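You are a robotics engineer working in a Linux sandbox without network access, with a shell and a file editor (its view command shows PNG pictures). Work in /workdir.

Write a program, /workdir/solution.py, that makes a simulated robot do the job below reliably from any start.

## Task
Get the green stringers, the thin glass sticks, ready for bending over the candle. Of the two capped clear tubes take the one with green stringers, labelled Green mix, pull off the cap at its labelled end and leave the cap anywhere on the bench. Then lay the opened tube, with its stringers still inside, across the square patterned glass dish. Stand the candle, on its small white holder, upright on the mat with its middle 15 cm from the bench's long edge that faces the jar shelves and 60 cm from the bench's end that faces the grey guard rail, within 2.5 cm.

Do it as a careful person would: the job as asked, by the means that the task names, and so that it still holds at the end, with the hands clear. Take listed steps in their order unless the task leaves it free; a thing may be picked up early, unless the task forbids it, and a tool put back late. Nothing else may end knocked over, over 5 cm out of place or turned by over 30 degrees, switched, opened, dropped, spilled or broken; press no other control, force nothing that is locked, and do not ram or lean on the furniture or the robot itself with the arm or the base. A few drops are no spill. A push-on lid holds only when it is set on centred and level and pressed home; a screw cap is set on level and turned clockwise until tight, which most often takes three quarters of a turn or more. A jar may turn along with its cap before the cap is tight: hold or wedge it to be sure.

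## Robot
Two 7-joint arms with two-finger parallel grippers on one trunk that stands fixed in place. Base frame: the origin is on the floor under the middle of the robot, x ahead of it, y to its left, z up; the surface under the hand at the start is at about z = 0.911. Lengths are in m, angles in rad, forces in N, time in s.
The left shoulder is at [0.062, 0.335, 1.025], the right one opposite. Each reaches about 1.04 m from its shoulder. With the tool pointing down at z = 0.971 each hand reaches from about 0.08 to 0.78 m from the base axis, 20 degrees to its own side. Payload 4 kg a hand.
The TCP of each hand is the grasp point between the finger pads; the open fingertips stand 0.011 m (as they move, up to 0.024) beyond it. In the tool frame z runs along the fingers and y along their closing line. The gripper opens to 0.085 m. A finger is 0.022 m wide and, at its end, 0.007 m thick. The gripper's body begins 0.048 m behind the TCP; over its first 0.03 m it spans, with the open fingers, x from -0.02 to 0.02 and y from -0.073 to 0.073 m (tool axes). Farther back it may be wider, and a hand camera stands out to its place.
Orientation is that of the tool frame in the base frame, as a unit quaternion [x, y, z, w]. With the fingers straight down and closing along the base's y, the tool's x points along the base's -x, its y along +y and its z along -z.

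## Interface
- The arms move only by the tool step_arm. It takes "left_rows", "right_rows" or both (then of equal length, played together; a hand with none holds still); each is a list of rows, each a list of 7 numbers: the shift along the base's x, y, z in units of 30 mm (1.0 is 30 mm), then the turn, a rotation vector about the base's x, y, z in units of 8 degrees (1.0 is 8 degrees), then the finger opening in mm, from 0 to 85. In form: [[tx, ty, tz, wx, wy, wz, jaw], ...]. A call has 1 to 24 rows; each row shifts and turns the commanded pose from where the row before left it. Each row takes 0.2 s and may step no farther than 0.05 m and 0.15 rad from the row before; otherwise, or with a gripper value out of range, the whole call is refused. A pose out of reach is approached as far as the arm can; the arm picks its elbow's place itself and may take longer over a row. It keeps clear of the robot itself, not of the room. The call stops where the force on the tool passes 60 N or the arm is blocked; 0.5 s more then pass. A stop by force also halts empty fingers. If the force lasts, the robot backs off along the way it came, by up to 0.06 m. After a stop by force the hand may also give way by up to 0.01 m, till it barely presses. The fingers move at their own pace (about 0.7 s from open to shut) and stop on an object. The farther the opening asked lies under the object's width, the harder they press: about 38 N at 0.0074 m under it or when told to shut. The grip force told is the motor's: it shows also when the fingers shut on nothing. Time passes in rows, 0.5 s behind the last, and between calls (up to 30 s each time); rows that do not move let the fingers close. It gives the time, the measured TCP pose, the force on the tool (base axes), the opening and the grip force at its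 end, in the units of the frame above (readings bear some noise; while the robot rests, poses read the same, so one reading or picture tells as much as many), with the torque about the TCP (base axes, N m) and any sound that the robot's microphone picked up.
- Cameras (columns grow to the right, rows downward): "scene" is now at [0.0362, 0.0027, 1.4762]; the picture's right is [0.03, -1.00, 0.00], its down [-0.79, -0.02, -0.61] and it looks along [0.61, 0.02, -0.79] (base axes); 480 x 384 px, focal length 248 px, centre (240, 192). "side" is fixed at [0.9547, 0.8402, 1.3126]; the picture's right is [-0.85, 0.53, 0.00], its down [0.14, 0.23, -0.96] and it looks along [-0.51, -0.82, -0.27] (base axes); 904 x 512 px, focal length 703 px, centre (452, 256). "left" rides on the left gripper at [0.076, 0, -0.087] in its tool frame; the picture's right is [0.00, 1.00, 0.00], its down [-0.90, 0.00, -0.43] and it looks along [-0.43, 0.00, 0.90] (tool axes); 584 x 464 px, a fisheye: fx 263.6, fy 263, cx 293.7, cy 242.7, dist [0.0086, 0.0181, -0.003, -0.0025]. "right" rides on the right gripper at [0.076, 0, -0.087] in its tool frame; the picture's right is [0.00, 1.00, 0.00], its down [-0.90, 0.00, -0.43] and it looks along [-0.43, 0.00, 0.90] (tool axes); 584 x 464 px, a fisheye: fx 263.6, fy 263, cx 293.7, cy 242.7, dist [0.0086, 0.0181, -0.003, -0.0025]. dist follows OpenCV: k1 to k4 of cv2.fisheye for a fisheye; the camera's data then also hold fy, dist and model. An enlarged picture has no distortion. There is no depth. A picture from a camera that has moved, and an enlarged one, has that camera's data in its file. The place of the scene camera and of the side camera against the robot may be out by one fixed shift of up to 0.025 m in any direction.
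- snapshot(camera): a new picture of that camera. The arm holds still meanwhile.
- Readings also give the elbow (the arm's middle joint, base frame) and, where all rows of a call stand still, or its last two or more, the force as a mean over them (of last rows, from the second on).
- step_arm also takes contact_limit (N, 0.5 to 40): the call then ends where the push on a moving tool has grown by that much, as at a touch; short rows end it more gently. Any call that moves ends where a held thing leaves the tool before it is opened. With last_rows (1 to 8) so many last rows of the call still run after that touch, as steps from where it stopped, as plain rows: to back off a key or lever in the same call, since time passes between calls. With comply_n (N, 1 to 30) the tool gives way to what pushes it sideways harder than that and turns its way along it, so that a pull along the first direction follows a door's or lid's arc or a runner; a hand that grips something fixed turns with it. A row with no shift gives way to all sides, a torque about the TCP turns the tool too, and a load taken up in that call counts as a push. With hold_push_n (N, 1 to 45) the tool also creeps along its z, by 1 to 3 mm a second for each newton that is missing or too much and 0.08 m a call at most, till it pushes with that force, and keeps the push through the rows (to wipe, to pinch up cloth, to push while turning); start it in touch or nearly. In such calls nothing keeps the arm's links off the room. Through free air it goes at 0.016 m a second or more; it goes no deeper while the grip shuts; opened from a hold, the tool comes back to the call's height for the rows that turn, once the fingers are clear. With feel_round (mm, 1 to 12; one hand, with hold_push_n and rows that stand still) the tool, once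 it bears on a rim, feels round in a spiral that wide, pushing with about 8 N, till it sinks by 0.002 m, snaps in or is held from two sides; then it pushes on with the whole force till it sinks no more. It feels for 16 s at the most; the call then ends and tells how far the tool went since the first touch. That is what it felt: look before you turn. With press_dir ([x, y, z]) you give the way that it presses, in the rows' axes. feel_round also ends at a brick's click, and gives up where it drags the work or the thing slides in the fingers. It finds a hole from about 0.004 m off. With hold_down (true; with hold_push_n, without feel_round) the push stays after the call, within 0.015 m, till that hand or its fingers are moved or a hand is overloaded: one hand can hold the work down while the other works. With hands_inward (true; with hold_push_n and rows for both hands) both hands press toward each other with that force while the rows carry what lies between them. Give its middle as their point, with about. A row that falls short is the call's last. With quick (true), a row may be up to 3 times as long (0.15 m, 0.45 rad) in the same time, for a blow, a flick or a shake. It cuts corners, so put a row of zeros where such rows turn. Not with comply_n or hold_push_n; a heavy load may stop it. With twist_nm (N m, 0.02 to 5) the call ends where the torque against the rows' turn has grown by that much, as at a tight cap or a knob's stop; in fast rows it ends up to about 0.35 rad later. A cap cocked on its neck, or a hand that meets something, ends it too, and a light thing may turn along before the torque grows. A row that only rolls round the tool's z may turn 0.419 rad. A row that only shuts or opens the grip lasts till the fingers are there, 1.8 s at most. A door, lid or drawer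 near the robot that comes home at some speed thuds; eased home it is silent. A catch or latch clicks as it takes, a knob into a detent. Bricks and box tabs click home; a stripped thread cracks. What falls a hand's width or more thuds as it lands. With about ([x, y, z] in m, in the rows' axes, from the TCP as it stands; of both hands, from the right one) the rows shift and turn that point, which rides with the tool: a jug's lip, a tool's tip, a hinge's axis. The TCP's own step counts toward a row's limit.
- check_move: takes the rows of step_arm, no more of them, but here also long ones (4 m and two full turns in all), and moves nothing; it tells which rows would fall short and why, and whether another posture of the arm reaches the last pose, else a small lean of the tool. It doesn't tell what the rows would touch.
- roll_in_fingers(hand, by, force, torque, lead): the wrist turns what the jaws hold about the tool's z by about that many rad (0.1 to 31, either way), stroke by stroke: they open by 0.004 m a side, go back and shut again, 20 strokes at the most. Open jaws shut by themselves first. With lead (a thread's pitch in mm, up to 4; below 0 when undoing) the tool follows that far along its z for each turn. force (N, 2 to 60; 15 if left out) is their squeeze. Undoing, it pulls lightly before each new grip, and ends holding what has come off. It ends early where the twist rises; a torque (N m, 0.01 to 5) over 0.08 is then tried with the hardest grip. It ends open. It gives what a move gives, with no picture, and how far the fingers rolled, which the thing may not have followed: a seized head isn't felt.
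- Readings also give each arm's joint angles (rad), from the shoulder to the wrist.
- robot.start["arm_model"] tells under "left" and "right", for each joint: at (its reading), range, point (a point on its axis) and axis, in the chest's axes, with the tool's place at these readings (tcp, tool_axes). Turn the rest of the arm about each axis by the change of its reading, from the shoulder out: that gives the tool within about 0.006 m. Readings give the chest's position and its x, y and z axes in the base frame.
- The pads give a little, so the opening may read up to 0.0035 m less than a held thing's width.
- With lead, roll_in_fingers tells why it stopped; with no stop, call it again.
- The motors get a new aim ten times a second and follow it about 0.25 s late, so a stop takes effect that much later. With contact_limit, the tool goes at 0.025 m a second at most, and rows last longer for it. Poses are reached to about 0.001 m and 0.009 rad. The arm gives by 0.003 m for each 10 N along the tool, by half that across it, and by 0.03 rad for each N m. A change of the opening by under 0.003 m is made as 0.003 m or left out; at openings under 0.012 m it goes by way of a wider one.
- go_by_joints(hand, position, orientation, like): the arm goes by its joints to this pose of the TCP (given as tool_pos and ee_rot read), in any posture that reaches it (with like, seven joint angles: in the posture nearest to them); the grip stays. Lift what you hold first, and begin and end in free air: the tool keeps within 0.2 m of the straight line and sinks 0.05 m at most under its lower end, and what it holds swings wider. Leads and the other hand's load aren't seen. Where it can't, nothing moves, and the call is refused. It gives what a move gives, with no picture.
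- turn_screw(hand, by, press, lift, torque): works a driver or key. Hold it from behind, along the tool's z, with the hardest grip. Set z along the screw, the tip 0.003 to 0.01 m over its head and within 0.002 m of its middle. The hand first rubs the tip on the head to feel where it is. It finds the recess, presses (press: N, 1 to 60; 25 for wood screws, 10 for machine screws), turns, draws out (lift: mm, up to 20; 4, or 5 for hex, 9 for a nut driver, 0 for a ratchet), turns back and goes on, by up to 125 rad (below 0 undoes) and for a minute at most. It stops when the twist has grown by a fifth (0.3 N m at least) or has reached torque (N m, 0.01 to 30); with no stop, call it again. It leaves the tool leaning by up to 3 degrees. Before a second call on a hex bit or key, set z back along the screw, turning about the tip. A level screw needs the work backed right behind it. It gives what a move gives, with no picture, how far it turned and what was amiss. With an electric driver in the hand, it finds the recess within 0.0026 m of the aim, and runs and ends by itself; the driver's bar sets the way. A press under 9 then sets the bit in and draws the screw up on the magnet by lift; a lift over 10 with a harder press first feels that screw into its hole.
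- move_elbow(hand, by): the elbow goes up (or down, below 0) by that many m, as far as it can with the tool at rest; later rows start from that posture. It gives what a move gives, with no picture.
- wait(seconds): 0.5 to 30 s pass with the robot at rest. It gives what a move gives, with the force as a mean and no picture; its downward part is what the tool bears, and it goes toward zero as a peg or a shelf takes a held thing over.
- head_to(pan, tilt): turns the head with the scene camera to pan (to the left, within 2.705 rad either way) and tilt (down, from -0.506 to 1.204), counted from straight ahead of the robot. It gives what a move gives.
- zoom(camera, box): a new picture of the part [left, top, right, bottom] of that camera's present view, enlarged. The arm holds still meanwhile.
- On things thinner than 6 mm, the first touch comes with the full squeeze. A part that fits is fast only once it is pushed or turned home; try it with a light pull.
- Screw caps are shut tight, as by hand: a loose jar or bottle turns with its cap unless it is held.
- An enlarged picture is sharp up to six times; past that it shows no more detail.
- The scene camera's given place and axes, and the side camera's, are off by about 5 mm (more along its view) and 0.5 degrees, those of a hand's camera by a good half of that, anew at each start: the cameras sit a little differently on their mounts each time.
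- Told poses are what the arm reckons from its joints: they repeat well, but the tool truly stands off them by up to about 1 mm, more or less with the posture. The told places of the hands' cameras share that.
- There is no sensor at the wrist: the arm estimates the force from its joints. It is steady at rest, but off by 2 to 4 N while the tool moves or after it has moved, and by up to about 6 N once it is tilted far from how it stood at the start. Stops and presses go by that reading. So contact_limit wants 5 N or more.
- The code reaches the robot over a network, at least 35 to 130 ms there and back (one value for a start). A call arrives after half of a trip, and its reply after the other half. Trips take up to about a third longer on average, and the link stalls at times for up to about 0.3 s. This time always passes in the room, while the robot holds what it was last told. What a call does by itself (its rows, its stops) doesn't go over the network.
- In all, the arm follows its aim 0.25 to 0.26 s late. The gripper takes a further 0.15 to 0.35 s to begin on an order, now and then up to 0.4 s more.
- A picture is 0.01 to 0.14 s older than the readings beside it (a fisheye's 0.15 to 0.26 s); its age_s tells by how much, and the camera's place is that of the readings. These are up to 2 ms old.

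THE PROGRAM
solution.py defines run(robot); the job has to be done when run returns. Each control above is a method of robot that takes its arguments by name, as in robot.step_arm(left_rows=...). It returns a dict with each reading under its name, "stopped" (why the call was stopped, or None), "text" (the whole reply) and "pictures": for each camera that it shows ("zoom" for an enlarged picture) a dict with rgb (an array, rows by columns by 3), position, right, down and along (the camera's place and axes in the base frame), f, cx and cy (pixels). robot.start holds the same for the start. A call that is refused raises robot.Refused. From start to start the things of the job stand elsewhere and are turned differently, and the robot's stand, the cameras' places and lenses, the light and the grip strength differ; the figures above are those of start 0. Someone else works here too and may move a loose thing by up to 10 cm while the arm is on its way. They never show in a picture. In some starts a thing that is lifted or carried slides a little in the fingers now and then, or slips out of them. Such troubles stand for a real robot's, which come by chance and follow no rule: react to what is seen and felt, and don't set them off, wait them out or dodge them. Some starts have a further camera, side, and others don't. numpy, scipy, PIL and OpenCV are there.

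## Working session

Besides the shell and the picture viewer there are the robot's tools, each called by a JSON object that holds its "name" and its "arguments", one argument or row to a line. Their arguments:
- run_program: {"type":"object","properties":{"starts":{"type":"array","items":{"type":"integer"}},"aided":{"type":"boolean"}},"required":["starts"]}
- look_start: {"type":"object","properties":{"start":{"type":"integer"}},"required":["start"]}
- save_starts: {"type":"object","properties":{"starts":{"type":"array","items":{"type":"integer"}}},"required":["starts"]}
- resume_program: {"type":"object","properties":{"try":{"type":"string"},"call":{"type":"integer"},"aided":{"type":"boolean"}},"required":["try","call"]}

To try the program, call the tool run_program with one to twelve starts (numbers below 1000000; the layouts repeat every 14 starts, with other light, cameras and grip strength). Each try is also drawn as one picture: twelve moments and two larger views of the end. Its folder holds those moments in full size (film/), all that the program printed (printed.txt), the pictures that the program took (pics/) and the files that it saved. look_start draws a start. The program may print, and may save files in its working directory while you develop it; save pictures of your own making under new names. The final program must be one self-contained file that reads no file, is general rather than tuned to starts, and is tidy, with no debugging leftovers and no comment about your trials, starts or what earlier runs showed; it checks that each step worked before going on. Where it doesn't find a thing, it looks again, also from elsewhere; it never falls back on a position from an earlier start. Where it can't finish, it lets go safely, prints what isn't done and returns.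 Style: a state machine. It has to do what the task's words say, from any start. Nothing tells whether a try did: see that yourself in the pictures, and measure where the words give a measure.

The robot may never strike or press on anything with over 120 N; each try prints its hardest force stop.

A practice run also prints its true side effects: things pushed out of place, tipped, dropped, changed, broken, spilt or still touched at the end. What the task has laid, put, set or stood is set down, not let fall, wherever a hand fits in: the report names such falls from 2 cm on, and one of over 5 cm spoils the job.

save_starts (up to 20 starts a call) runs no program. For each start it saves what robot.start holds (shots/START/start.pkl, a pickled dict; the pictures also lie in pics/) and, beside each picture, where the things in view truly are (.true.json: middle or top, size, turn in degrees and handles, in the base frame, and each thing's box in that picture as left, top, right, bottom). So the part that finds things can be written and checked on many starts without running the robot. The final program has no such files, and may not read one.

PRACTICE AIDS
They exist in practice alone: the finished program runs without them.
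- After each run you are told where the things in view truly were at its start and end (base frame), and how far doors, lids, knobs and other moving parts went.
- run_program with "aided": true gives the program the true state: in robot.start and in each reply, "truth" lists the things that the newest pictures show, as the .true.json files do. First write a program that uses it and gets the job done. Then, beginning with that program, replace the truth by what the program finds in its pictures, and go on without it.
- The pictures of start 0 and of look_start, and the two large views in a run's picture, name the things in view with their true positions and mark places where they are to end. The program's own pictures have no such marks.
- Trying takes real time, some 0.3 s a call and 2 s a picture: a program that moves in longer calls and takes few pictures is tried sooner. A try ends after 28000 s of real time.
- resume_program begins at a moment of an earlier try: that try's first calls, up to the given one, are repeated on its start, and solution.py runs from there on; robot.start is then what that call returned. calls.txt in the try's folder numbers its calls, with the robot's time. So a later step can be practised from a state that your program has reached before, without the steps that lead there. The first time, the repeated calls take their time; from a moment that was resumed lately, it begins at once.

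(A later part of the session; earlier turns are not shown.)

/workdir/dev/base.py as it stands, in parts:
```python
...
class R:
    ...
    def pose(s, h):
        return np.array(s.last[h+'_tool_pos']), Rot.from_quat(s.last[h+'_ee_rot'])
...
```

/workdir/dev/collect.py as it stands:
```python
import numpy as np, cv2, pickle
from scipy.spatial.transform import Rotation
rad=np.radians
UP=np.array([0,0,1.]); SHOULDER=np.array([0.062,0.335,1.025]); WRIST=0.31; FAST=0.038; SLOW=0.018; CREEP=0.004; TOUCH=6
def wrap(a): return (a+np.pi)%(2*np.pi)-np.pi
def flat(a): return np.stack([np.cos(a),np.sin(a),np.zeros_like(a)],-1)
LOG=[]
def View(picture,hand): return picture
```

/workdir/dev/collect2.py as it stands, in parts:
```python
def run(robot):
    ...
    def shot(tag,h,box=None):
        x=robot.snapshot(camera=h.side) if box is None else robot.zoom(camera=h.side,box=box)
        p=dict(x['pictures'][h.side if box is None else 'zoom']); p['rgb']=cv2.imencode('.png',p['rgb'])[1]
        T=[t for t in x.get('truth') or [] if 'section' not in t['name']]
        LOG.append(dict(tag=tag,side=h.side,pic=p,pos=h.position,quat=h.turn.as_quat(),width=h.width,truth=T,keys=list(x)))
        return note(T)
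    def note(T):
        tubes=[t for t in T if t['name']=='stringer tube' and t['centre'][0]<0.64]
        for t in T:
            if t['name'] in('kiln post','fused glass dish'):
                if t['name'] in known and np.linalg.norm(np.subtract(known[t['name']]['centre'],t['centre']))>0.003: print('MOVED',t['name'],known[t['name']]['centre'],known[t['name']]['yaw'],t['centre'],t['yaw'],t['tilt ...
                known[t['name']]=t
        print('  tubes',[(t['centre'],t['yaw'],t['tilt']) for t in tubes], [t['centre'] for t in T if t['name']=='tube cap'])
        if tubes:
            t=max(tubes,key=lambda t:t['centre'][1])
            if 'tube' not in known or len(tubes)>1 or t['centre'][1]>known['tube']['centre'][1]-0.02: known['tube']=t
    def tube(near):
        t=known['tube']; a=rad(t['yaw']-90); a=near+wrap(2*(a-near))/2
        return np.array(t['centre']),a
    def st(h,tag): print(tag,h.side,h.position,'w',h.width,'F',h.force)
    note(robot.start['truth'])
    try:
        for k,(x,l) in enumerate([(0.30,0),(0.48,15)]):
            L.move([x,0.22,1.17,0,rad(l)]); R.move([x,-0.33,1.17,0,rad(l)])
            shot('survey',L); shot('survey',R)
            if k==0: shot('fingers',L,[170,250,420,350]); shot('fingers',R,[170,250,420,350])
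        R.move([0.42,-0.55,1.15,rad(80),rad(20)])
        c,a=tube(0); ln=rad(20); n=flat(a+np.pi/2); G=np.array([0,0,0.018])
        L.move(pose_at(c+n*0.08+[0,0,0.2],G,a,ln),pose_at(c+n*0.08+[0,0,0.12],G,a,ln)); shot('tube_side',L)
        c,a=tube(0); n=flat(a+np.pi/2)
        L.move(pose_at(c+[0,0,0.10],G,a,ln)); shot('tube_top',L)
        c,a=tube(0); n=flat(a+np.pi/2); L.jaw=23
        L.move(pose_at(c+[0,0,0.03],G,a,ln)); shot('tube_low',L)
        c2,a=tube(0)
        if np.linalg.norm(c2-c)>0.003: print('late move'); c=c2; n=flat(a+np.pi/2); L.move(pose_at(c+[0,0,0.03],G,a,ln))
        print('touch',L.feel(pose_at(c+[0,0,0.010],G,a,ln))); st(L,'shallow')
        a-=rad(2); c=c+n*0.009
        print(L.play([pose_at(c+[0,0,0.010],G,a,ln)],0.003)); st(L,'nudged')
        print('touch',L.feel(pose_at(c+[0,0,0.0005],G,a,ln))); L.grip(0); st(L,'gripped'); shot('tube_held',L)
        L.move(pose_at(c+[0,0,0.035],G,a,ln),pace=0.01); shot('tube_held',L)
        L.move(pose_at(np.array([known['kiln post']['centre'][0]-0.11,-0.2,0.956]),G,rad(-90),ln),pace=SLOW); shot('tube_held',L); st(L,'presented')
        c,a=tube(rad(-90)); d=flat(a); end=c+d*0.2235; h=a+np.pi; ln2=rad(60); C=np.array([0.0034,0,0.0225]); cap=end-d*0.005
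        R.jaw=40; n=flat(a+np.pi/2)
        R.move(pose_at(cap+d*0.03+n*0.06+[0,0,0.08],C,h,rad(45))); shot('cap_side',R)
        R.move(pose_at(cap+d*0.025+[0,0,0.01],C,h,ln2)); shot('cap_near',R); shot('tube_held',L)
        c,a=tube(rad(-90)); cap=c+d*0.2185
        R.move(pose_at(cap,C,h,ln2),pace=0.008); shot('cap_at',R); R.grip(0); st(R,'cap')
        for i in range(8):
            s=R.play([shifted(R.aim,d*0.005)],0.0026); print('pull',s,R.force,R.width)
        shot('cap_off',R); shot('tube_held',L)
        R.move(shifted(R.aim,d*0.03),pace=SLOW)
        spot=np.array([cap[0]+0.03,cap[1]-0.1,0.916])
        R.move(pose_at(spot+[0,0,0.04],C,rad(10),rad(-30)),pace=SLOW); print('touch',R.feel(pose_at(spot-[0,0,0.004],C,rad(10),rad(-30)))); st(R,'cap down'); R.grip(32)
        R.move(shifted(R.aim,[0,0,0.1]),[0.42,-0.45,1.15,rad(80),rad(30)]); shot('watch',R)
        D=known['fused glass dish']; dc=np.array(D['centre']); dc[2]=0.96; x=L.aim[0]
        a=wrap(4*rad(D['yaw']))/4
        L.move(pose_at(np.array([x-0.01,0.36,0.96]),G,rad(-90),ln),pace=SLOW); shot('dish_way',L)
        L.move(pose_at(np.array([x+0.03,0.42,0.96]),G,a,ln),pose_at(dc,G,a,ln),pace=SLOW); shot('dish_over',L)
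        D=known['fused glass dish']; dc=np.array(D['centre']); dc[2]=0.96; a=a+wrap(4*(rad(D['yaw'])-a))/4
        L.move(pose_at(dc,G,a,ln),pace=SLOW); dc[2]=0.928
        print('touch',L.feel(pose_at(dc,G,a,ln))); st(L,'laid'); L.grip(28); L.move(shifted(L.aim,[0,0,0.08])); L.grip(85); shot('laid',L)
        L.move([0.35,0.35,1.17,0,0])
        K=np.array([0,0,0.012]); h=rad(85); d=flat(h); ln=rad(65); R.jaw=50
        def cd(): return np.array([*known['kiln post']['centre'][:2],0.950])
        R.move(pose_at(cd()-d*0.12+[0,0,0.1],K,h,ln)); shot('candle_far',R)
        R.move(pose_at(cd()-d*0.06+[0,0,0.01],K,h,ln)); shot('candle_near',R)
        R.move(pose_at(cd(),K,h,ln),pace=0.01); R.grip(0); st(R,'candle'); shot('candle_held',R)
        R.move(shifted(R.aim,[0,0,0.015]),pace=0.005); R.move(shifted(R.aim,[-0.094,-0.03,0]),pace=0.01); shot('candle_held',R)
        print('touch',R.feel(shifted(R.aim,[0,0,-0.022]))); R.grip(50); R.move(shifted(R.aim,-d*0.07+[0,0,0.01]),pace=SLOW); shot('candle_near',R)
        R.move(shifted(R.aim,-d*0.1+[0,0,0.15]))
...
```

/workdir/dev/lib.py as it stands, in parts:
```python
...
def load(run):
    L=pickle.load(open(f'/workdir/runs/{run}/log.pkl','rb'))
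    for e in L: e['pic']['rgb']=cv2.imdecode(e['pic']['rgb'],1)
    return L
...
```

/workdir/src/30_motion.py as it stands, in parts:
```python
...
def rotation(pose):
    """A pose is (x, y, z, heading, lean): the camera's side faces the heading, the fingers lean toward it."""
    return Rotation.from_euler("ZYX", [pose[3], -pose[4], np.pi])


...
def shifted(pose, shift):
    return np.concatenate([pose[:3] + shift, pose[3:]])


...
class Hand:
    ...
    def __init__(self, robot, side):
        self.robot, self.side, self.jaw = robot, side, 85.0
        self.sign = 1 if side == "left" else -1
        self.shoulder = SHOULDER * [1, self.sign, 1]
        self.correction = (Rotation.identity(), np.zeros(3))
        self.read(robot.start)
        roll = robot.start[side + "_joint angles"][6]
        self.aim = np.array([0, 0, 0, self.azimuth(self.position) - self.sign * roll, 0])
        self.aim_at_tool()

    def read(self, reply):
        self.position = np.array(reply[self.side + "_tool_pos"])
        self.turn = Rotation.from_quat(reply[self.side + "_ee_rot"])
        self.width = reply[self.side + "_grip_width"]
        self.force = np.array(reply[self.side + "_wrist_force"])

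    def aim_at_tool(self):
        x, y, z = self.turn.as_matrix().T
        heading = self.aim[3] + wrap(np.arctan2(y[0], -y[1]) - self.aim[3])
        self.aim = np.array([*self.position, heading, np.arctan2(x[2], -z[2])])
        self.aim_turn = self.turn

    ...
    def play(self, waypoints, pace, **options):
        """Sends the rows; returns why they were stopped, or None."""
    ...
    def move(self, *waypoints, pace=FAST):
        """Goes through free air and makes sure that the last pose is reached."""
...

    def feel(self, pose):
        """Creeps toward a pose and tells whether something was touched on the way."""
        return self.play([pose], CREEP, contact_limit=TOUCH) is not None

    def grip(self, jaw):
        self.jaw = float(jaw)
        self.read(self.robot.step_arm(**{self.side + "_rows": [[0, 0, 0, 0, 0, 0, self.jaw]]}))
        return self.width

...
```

View /workdir/pics/m1.png

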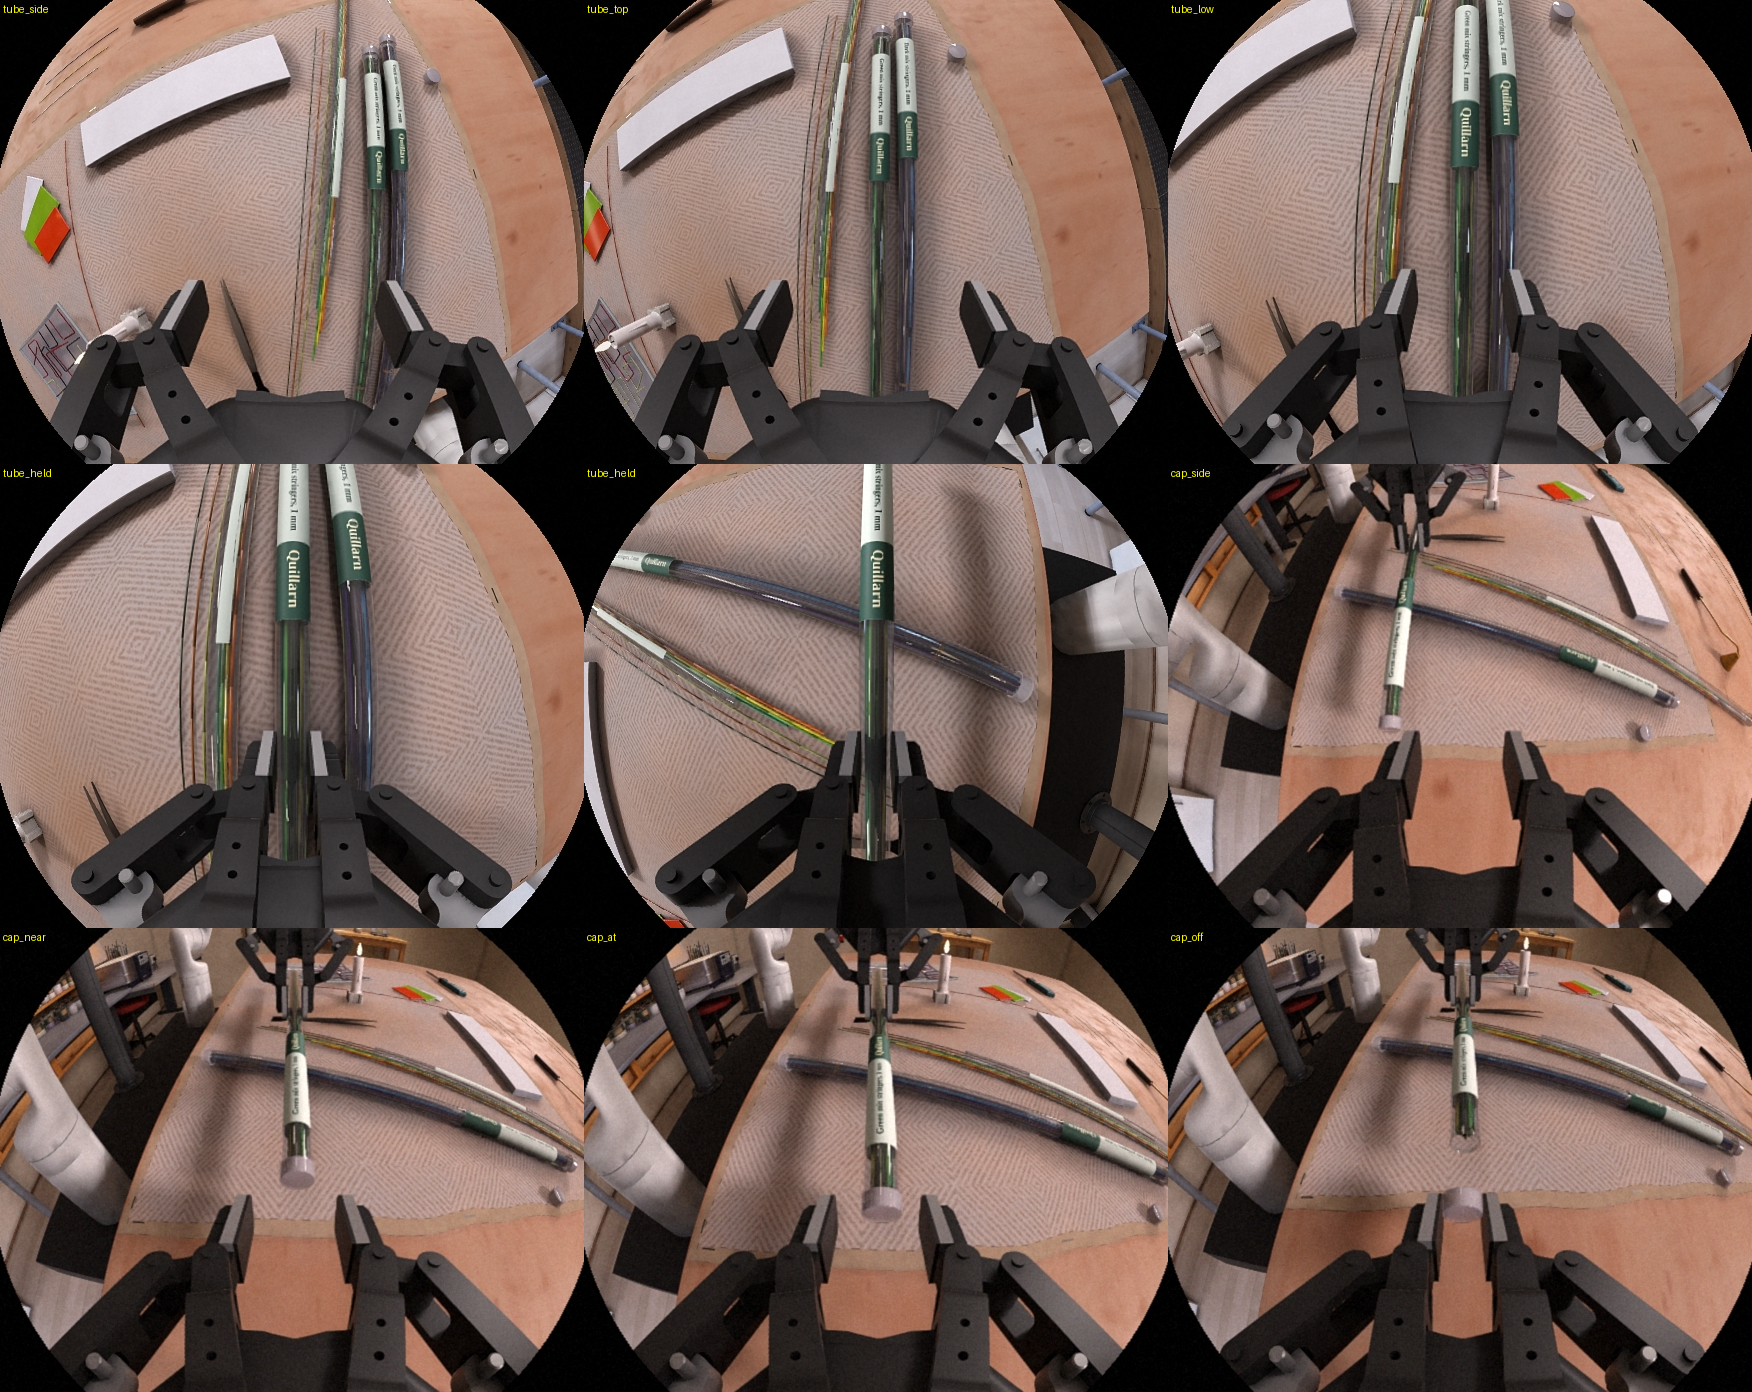

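View /workdir/pics/m2.png

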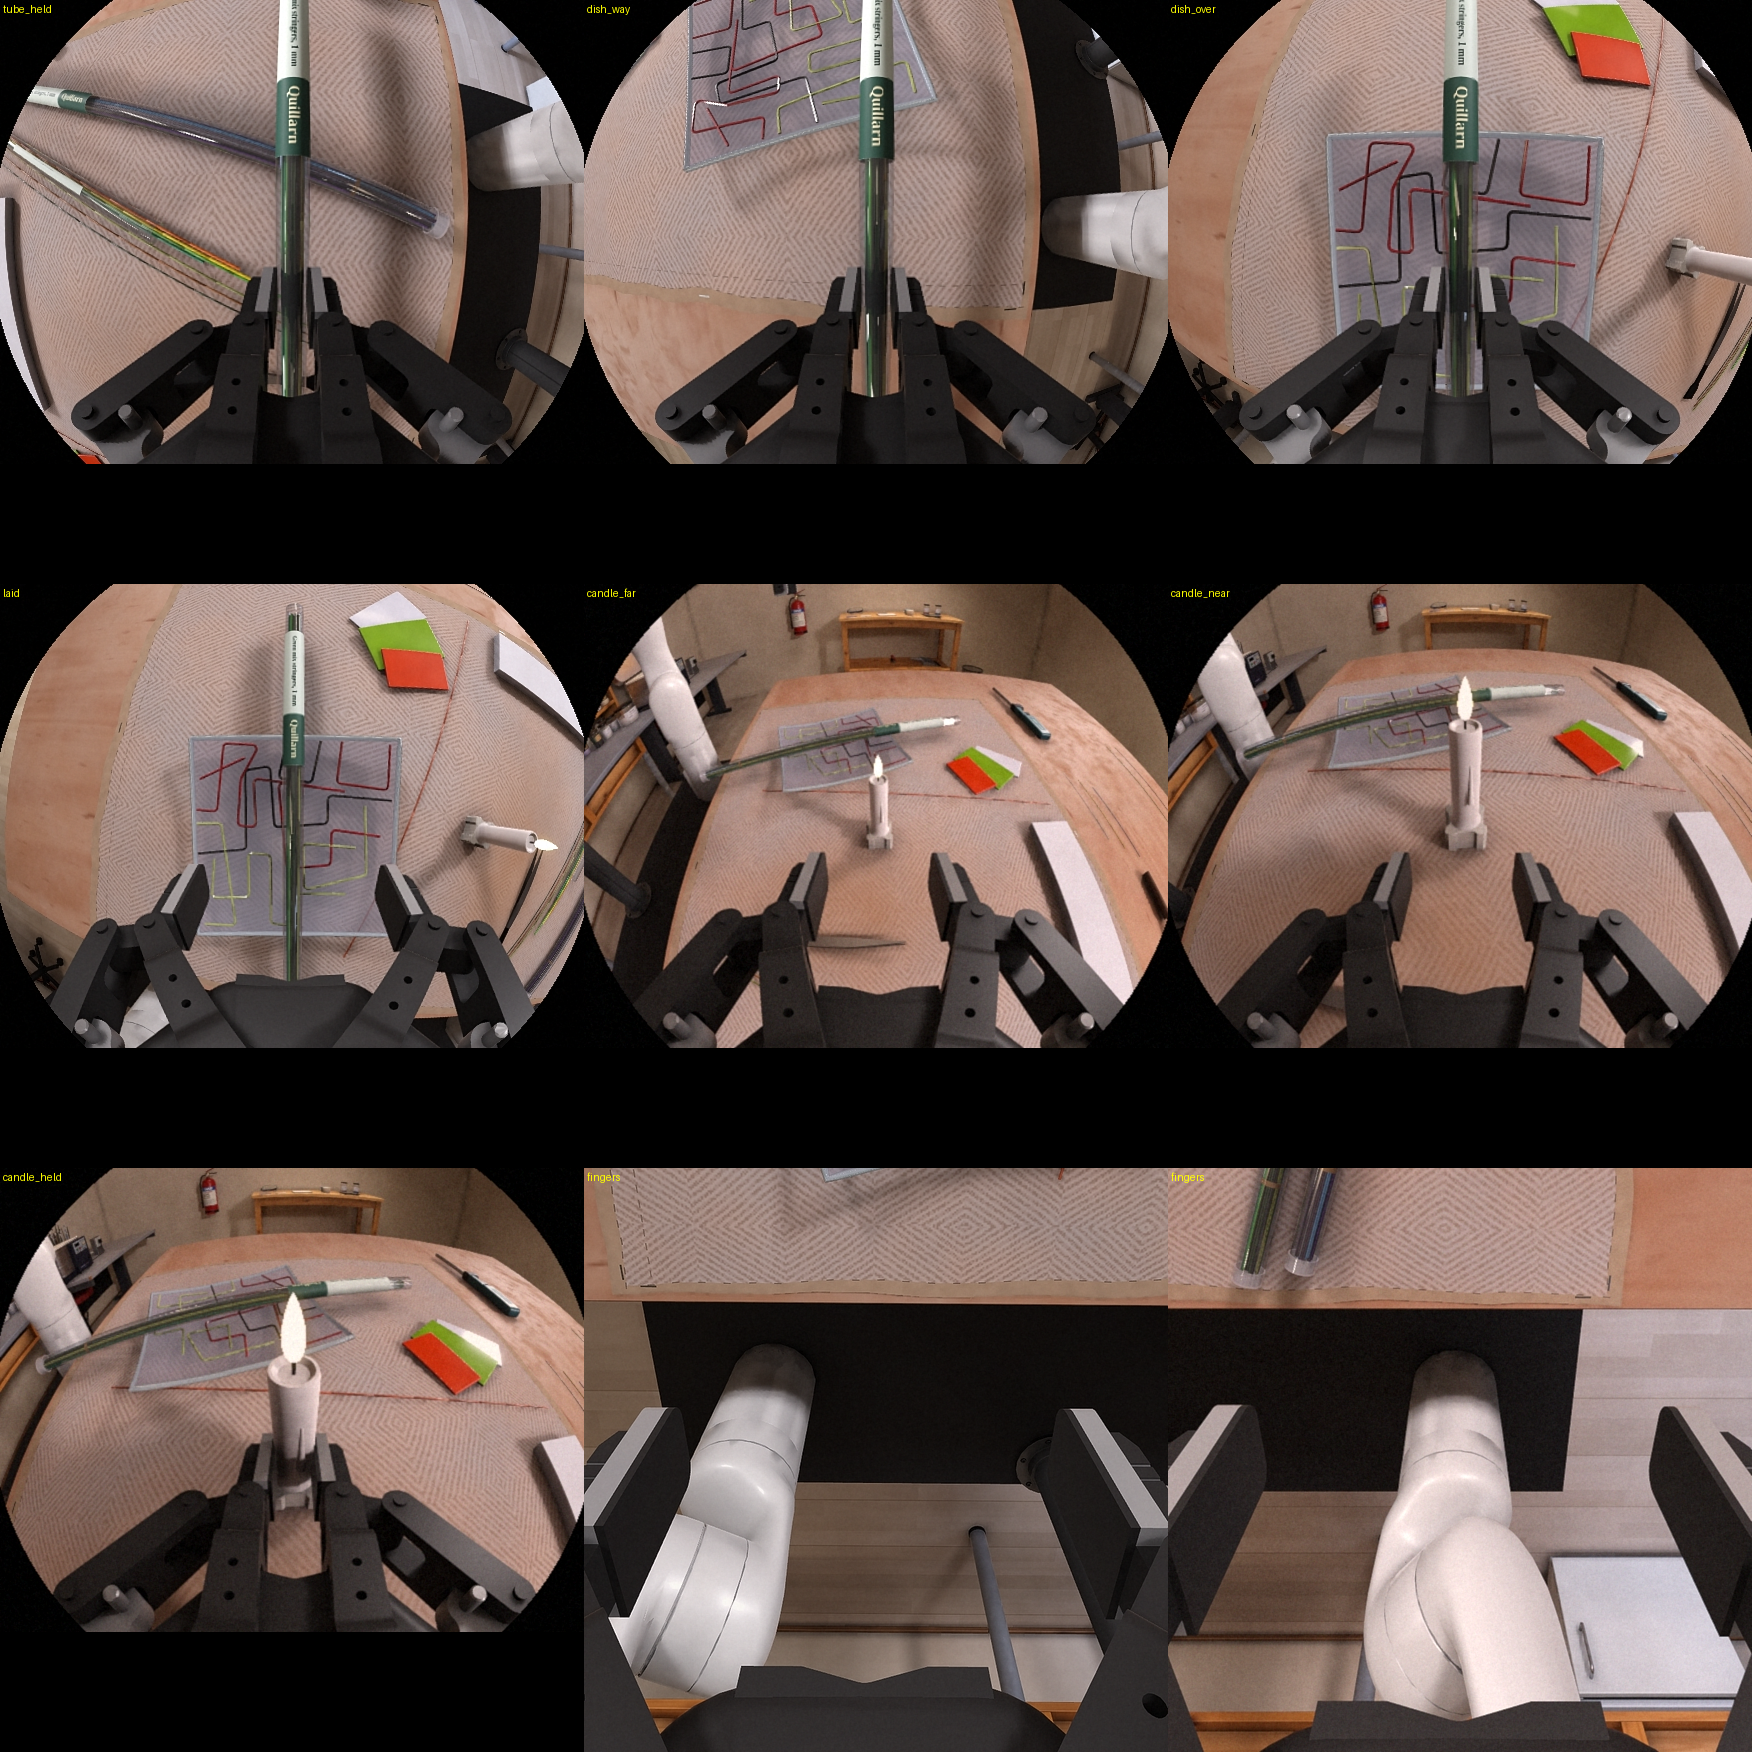

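```bash
cd /workdir && python3 - <<'E'
import pickle,numpy as np
np.set_printoptions(precision=3,suppress=True,linewidth=150)
s=pickle.load(open('shots/0/start.pkl','rb'))
print(s.keys())
for side in('left','right'):
    m=s['arm_model'][side]
    print(side,m)
for i in range(14):
    s=pickle.load(open(f'shots/{i}/start.pkl','rb'))
    print(i,s['left_tool_pos'],s['left_joint angles'],s['right_tool_pos'],s['right_joint angles'])
E
```

```text
dict_keys(['stopped', 'text', 'clock', 'left_tool_pos', 'left_ee_rot', 'left_wrist_force', 'left_moment', 'left_grip_width', 'left_finger_force', 'left_joint angles', 'left_elbow', 'right_tool_pos', 'right_ee_rot', 'right_wrist_force', 'right_moment', 'right_grip_width', 'right_finger_force', 'right_joint angles', 'right_elbow', 'chest position', 'chest axes', 'head pan, tilt', 'pictures', 'arm_model'])
left {'at': [0.29252, 0.12252, -0.36216, 1.36939, 0.04363, 1.65754, 2.4932], 'range': [[-3.05433, 3.05433], [-2.19911, 2.19911], [-3.05433, 3.05433], [0.03491, 2.53073], [-3.05433, 3.05433], [-2.04204, 2.04204], [-3.05433, 3.05433]], 'point': [[0.06, 0.33, -0.1284], [0.0616, 0.3351, 0.0], [0.088, 0.3338, 0.2088], [0.1087, 0.3214, 0.4179], [0.2704, 0.1909, 0.4362], [0.3544, 0.127, 0.4454], [0.3543, 0.1269, 0.2779]], 'axis': [[0.0, 0.0, -1.0], [0.2883, 0.9575, 0.0], [0.1169, -0.0352, 0.9925], [0.6064, 0.794, -0.0433], [0.794, -0.6017, 0.0866], [0.6039, 0.797, 0.0001], [0.0, 0.0001, -1.0]], 'slides': [False, False, False, False, False, False, False], 'tcp': [0.3543, 0.1269, 0.1359], 'tool_axes': [[-1.0, 0.0, 0.0], [0.0, 1.0, 0.0001], [0.0, 0.0001, -1.0]]}
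right {'at': [1.01369, -0.05149, 0.50737, 1.38021, 0.02513, 1.80572, 2.64156], 'range': [[-3.05433, 3.05433], [-2.19911, 2.19911], [-3.05433, 3.05433], [0.03491, 2.53073], [-3.05433, 3.05433], [-2.04204, 2.04204], [-3.05433, 3.05433]], 'point': [[0.06, -0.33, -0.1284], [0.0646, -0.3328, 0.0], [0.0643, -0.3454, 0.2101], [0.0554, -0.349, 0.4204], [0.2301, -0.2461, 0.4691], [0.3204, -0.1965, 0.4938], [0.3204, -0.1962, 0.3264]], 'axis': [[0.0, 0.0, 1.0], [-0.8487, 0.5288, 0.0], [0.0272, 0.0436, -0.9987], [-0.4853, 0.874, 0.025], [-0.853, -0.4669, -0.2332], [-0.4803, 0.8771, 0.0005], [-0.0003, -0.0007, 1.0]], 'slides': [False, False, False, False, False, False, False], 'tcp': [0.3204, -0.1961, 0.1843], 'tool_axes': [[-1.0, -0.001, -0.0003], [-0.001, 1.0, 0.0007], [0.0003, 0.0007, -1.0]]}
0 [0.3543, 0.1271, 1.1606] [0.293, 0.122, -0.363, 1.37, 0.044, 1.658, 2.492] [0.3206, -0.1963, 1.2091] [1.014, -0.051, 0.508, 1.381, 0.024, 1.806, 2.642]
1 [0.3497, 0.1385, 1.1915] [0.536, 0.093, -0.052, 1.295, 0.005, 1.754, 2.555] [0.3912, -0.2423, 1.1609] [-0.794, 0.318, -1.459, 1.393, 0.318, 1.703, 2.527]
2 [0.4565, 0.0612, 1.1611] [0.504, 0.422, -0.166, 0.956, 0.068, 1.765, 2.503] [0.3697, -0.2732, 1.1614] [2.059, -0.489, 1.206, 1.511, 0.463, 1.791, 2.356]
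3 [0.3606, 0.1077, 1.1615] [0.565, 0.145, -0.079, 1.332, 0.009, 1.66, 2.498] [0.4, -0.227, 1.1605] [-0.658, 0.295, -1.306, 1.36, 0.286, 1.695, 2.541]
4 [0.3508, 0.1357, 1.1601] [0.433, 0.094, -0.173, 1.396, 0.016, 1.655, 2.536] [0.3498, -0.1382, 1.1604] [0.401, 0.089, -0.201, 1.401, 0.017, 1.655, 2.541]
5 [0.3477, 0.1439, 1.1609] [0.185, 0.089, -0.431, 1.408, 0.037, 1.653, 2.529] [0.3907, -0.2425, 1.1613] [-0.796, 0.316, -1.457, 1.393, 0.318, 1.703, 2.527]
6 [0.3471, 0.1451, 1.2049] [0.59, 0.082, 0.024, 1.262, -0.002, 1.796, 2.576] [0.3365, -0.1686, 1.1823] [0.435, 0.024, -0.094, 1.398, 0.003, 1.719, 2.615]
7 [0.3966, 0.233, 1.1605] [-0.73, 0.374, -1.494, 1.372, 0.377, 1.728, 2.443] [0.3538, -0.1254, 1.188] [0.586, 0.115, -0.021, 1.279, 0.002, 1.745, 2.536]
8 [0.3664, 0.087, 1.1894] [0.637, 0.197, -0.038, 1.176, 0.005, 1.766, 2.464] [0.3724, -0.2704, 1.1604] [2.075, -0.485, 1.222, 1.51, 0.464, 1.785, 2.353]
9 [0.4566, 0.0546, 1.1607] [0.504, 0.438, -0.192, 0.937, 0.084, 1.773, 2.48] [0.3941, -0.237, 1.1608] [-0.59, 0.182, -1.051, 1.384, 0.157, 1.665, 2.702]
10 [0.3481, 0.1421, 1.1605] [0.26, 0.089, -0.353, 1.405, 0.03, 1.653, 2.529] [0.4195, -0.1885, 1.1606] [-0.096, 0.223, -0.623, 1.281, 0.129, 1.677, 2.641]
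11 [0.3462, 0.1476, 1.1607] [0.211, 0.079, -0.391, 1.417, 0.031, 1.653, 2.541] [0.4089, -0.2103, 1.161] [-0.38, 0.225, -0.927, 1.326, 0.18, 1.676, 2.627]
12 [0.3725, 0.0543, 1.161] [0.742, 0.25, 0.031, 1.199, -0.007, 1.691, 2.428] [0.3334, -0.1726, 1.2357] [0.497, 0.042, -0.021, 1.204, 0.0, 1.895, 2.625]
13 [0.35, 0.1378, 1.1606] [0.463, 0.087, -0.134, 1.401, 0.012, 1.655, 2.548] [0.3972, -0.2321, 1.1609] [-0.665, 0.257, -1.251, 1.372, 0.248, 1.684, 2.59]
```

```bash
cd /workdir && python3 - <<'E'
s=open('src/30_motion.py').read()
s=s.replace('''        self.width = reply[self.side + "_grip_width"]
''','''        self.width = reply[self.side + "_grip_width"]
        self.joints = np.array(reply[self.side + "_joint angles"])
''')
s=s.replace('''        roll = robot.start[side + "_joint angles"][6]
        self.aim = np.array([0, 0, 0, self.azimuth(self.position) - self.sign * roll, 0])
''','''        self.aim = np.array([0, 0, 0, self.azimuth(self.position) - self.sign * self.joints[6], 0])
''')
s=s.replace('''    def feel(self, pose):''','''    def swing(self, pose):
        """Goes by the joints to a pose high over the bench, ending with the elbow up and the arm untwisted."""
        wrist = pose[:3] - WRIST * rotation(pose).apply(UP)
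        azimuth, arm = self.azimuth(wrist), wrist - self.shoulder
        bend = np.arccos(np.clip((arm @ arm - UPPER_ARM ** 2 - FOREARM ** 2) / (2 * UPPER_ARM * FOREARM), -1, 1))
        pitch = (np.arctan2(np.hypot(*arm[:2]), arm[2])
                 - np.arctan2(FOREARM * np.sin(bend), UPPER_ARM + FOREARM * np.cos(bend)))
        posture = [-self.sign * azimuth, pitch, 0, bend, 0, np.pi - pitch - bend - pose[4],
                   self.sign * (azimuth - pose[3])]
        try:
            self.read(self.robot.go_by_joints(hand=self.side, position=pose[:3].tolist(), like=list(map(float, posture)),
                                              orientation=rotation(pose).as_quat().tolist()))
            self.aim[3] = self.azimuth(self.position) - self.sign * self.joints[6]
            self.aim_at_tool()
        except self.robot.Refused:
            pass
        self.move(pose)

    def feel(self, pose):''')
open('src/30_motion.py','w').write(s)
s=open('dev/collect.py').read()
s=s.replace("SHOULDER=np.array([0.062,0.335,1.025])","SHOULDER=np.array([0.06,0.33,1.025]); UPPER_ARM=0.421; FOREARM=0.314")
open('dev/collect.py','w').write(s)
s=open('dev/collect2.py').read()
s=s.replace('''        for k,(x,l) in enumerate([(0.30,0),(0.48,15)]):
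            L.move([x,0.22,1.17,0,rad(l)]); R.move([x,-0.33,1.17,0,rad(l)])
            shot('survey',L); shot('survey',R)
            if k==0: shot('fingers',L,[170,250,420,350]); shot('fingers',R,[170,250,420,350])
''','''        for k,(x,l) in enumerate([(0.40,-5),(0.53,15)]):
            if k==0: R.swing(np.array([x,-0.33,1.17,0,rad(l)])); L.swing(np.array([x,0.22,1.17,0,rad(l)]))
            else: L.move([x,0.22,1.17,0,rad(l)]); R.move([x,-0.33,1.17,0,rad(l)])
            shot('survey',L); shot('survey',R)
            if k==0: shot('fingers',L,[170,250,420,350]); shot('fingers',R,[170,250,420,350]); print('J',L.joints,R.joints)
''')
s=s.replace("R.move([0.42,-0.55,1.15,rad(80),rad(20)])","R.move([0.48,-0.55,1.12,rad(80),rad(20)])")
s=s.replace("R.move(shifted(R.aim,[0,0,0.1]),[0.42,-0.45,1.15,rad(80),rad(30)])","R.move(shifted(R.aim,[0,0,0.1]),[0.48,-0.45,1.12,rad(80),rad(30)])")
s=s.replace("L.move([0.35,0.35,1.17,0,0])","L.move([0.45,0.40,1.17,0,0])")
s=s.replace('''            for k,(x,l) in enumerate([(0.30,0),(0.48,15)]):
                L.move([x,0.22,1.17,0,rad(l)]); R.move([x,-0.33,1.17,0,rad(l)])
                shot('survey_end',L); shot('survey_end',R)
''','''            for k,(x,l) in enumerate([(0.53,15)]):
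                L.move([x,0.22,1.17,0,rad(l)]); R.move([x,-0.33,1.17,0,rad(l)])
                shot('survey_end',L); shot('survey_end',R)
''')
import re
s=re.sub(r"        x=robot.check_move.*\n","",s)
s=s.replace("        print('  tubes',[(t['centre'],t['yaw'],t['tilt']) for t in tubes], [t['centre'] for t in T if t['name']=='tube cap'])\n","")
s=s.replace("def st(h,tag): print(tag,h.side,h.position,'w',h.width,'F',h.force)","def st(h,tag): print(tag,h.width,np.round(h.joints,1))")
s=s.replace('''        for i in range(8):
            s=R.play([shifted(R.aim,d*0.005)],0.0026); print('pull',s,R.force,R.width)
''','''        F=[]
        for i in range(8):
            s=R.play([shifted(R.aim,d*0.005)],0.0026); F.append((s,round(float(R.force@d),1),R.width))
        print('pull',[f[1] for f in F],F[-1])
''')
s=s.replace("width=h.width,truth=T","width=h.width,joints=h.joints,truth=T")
s=s.replace("L.jaw=23\n","L.grip(23)\n")
open('dev/collect2.py','w').write(s)
E
cat dev/collect.py src/30_motion.py dev/collect2.py > solution.py && python3 -m py_compile solution.py && echo ok
```

```text
ok
```

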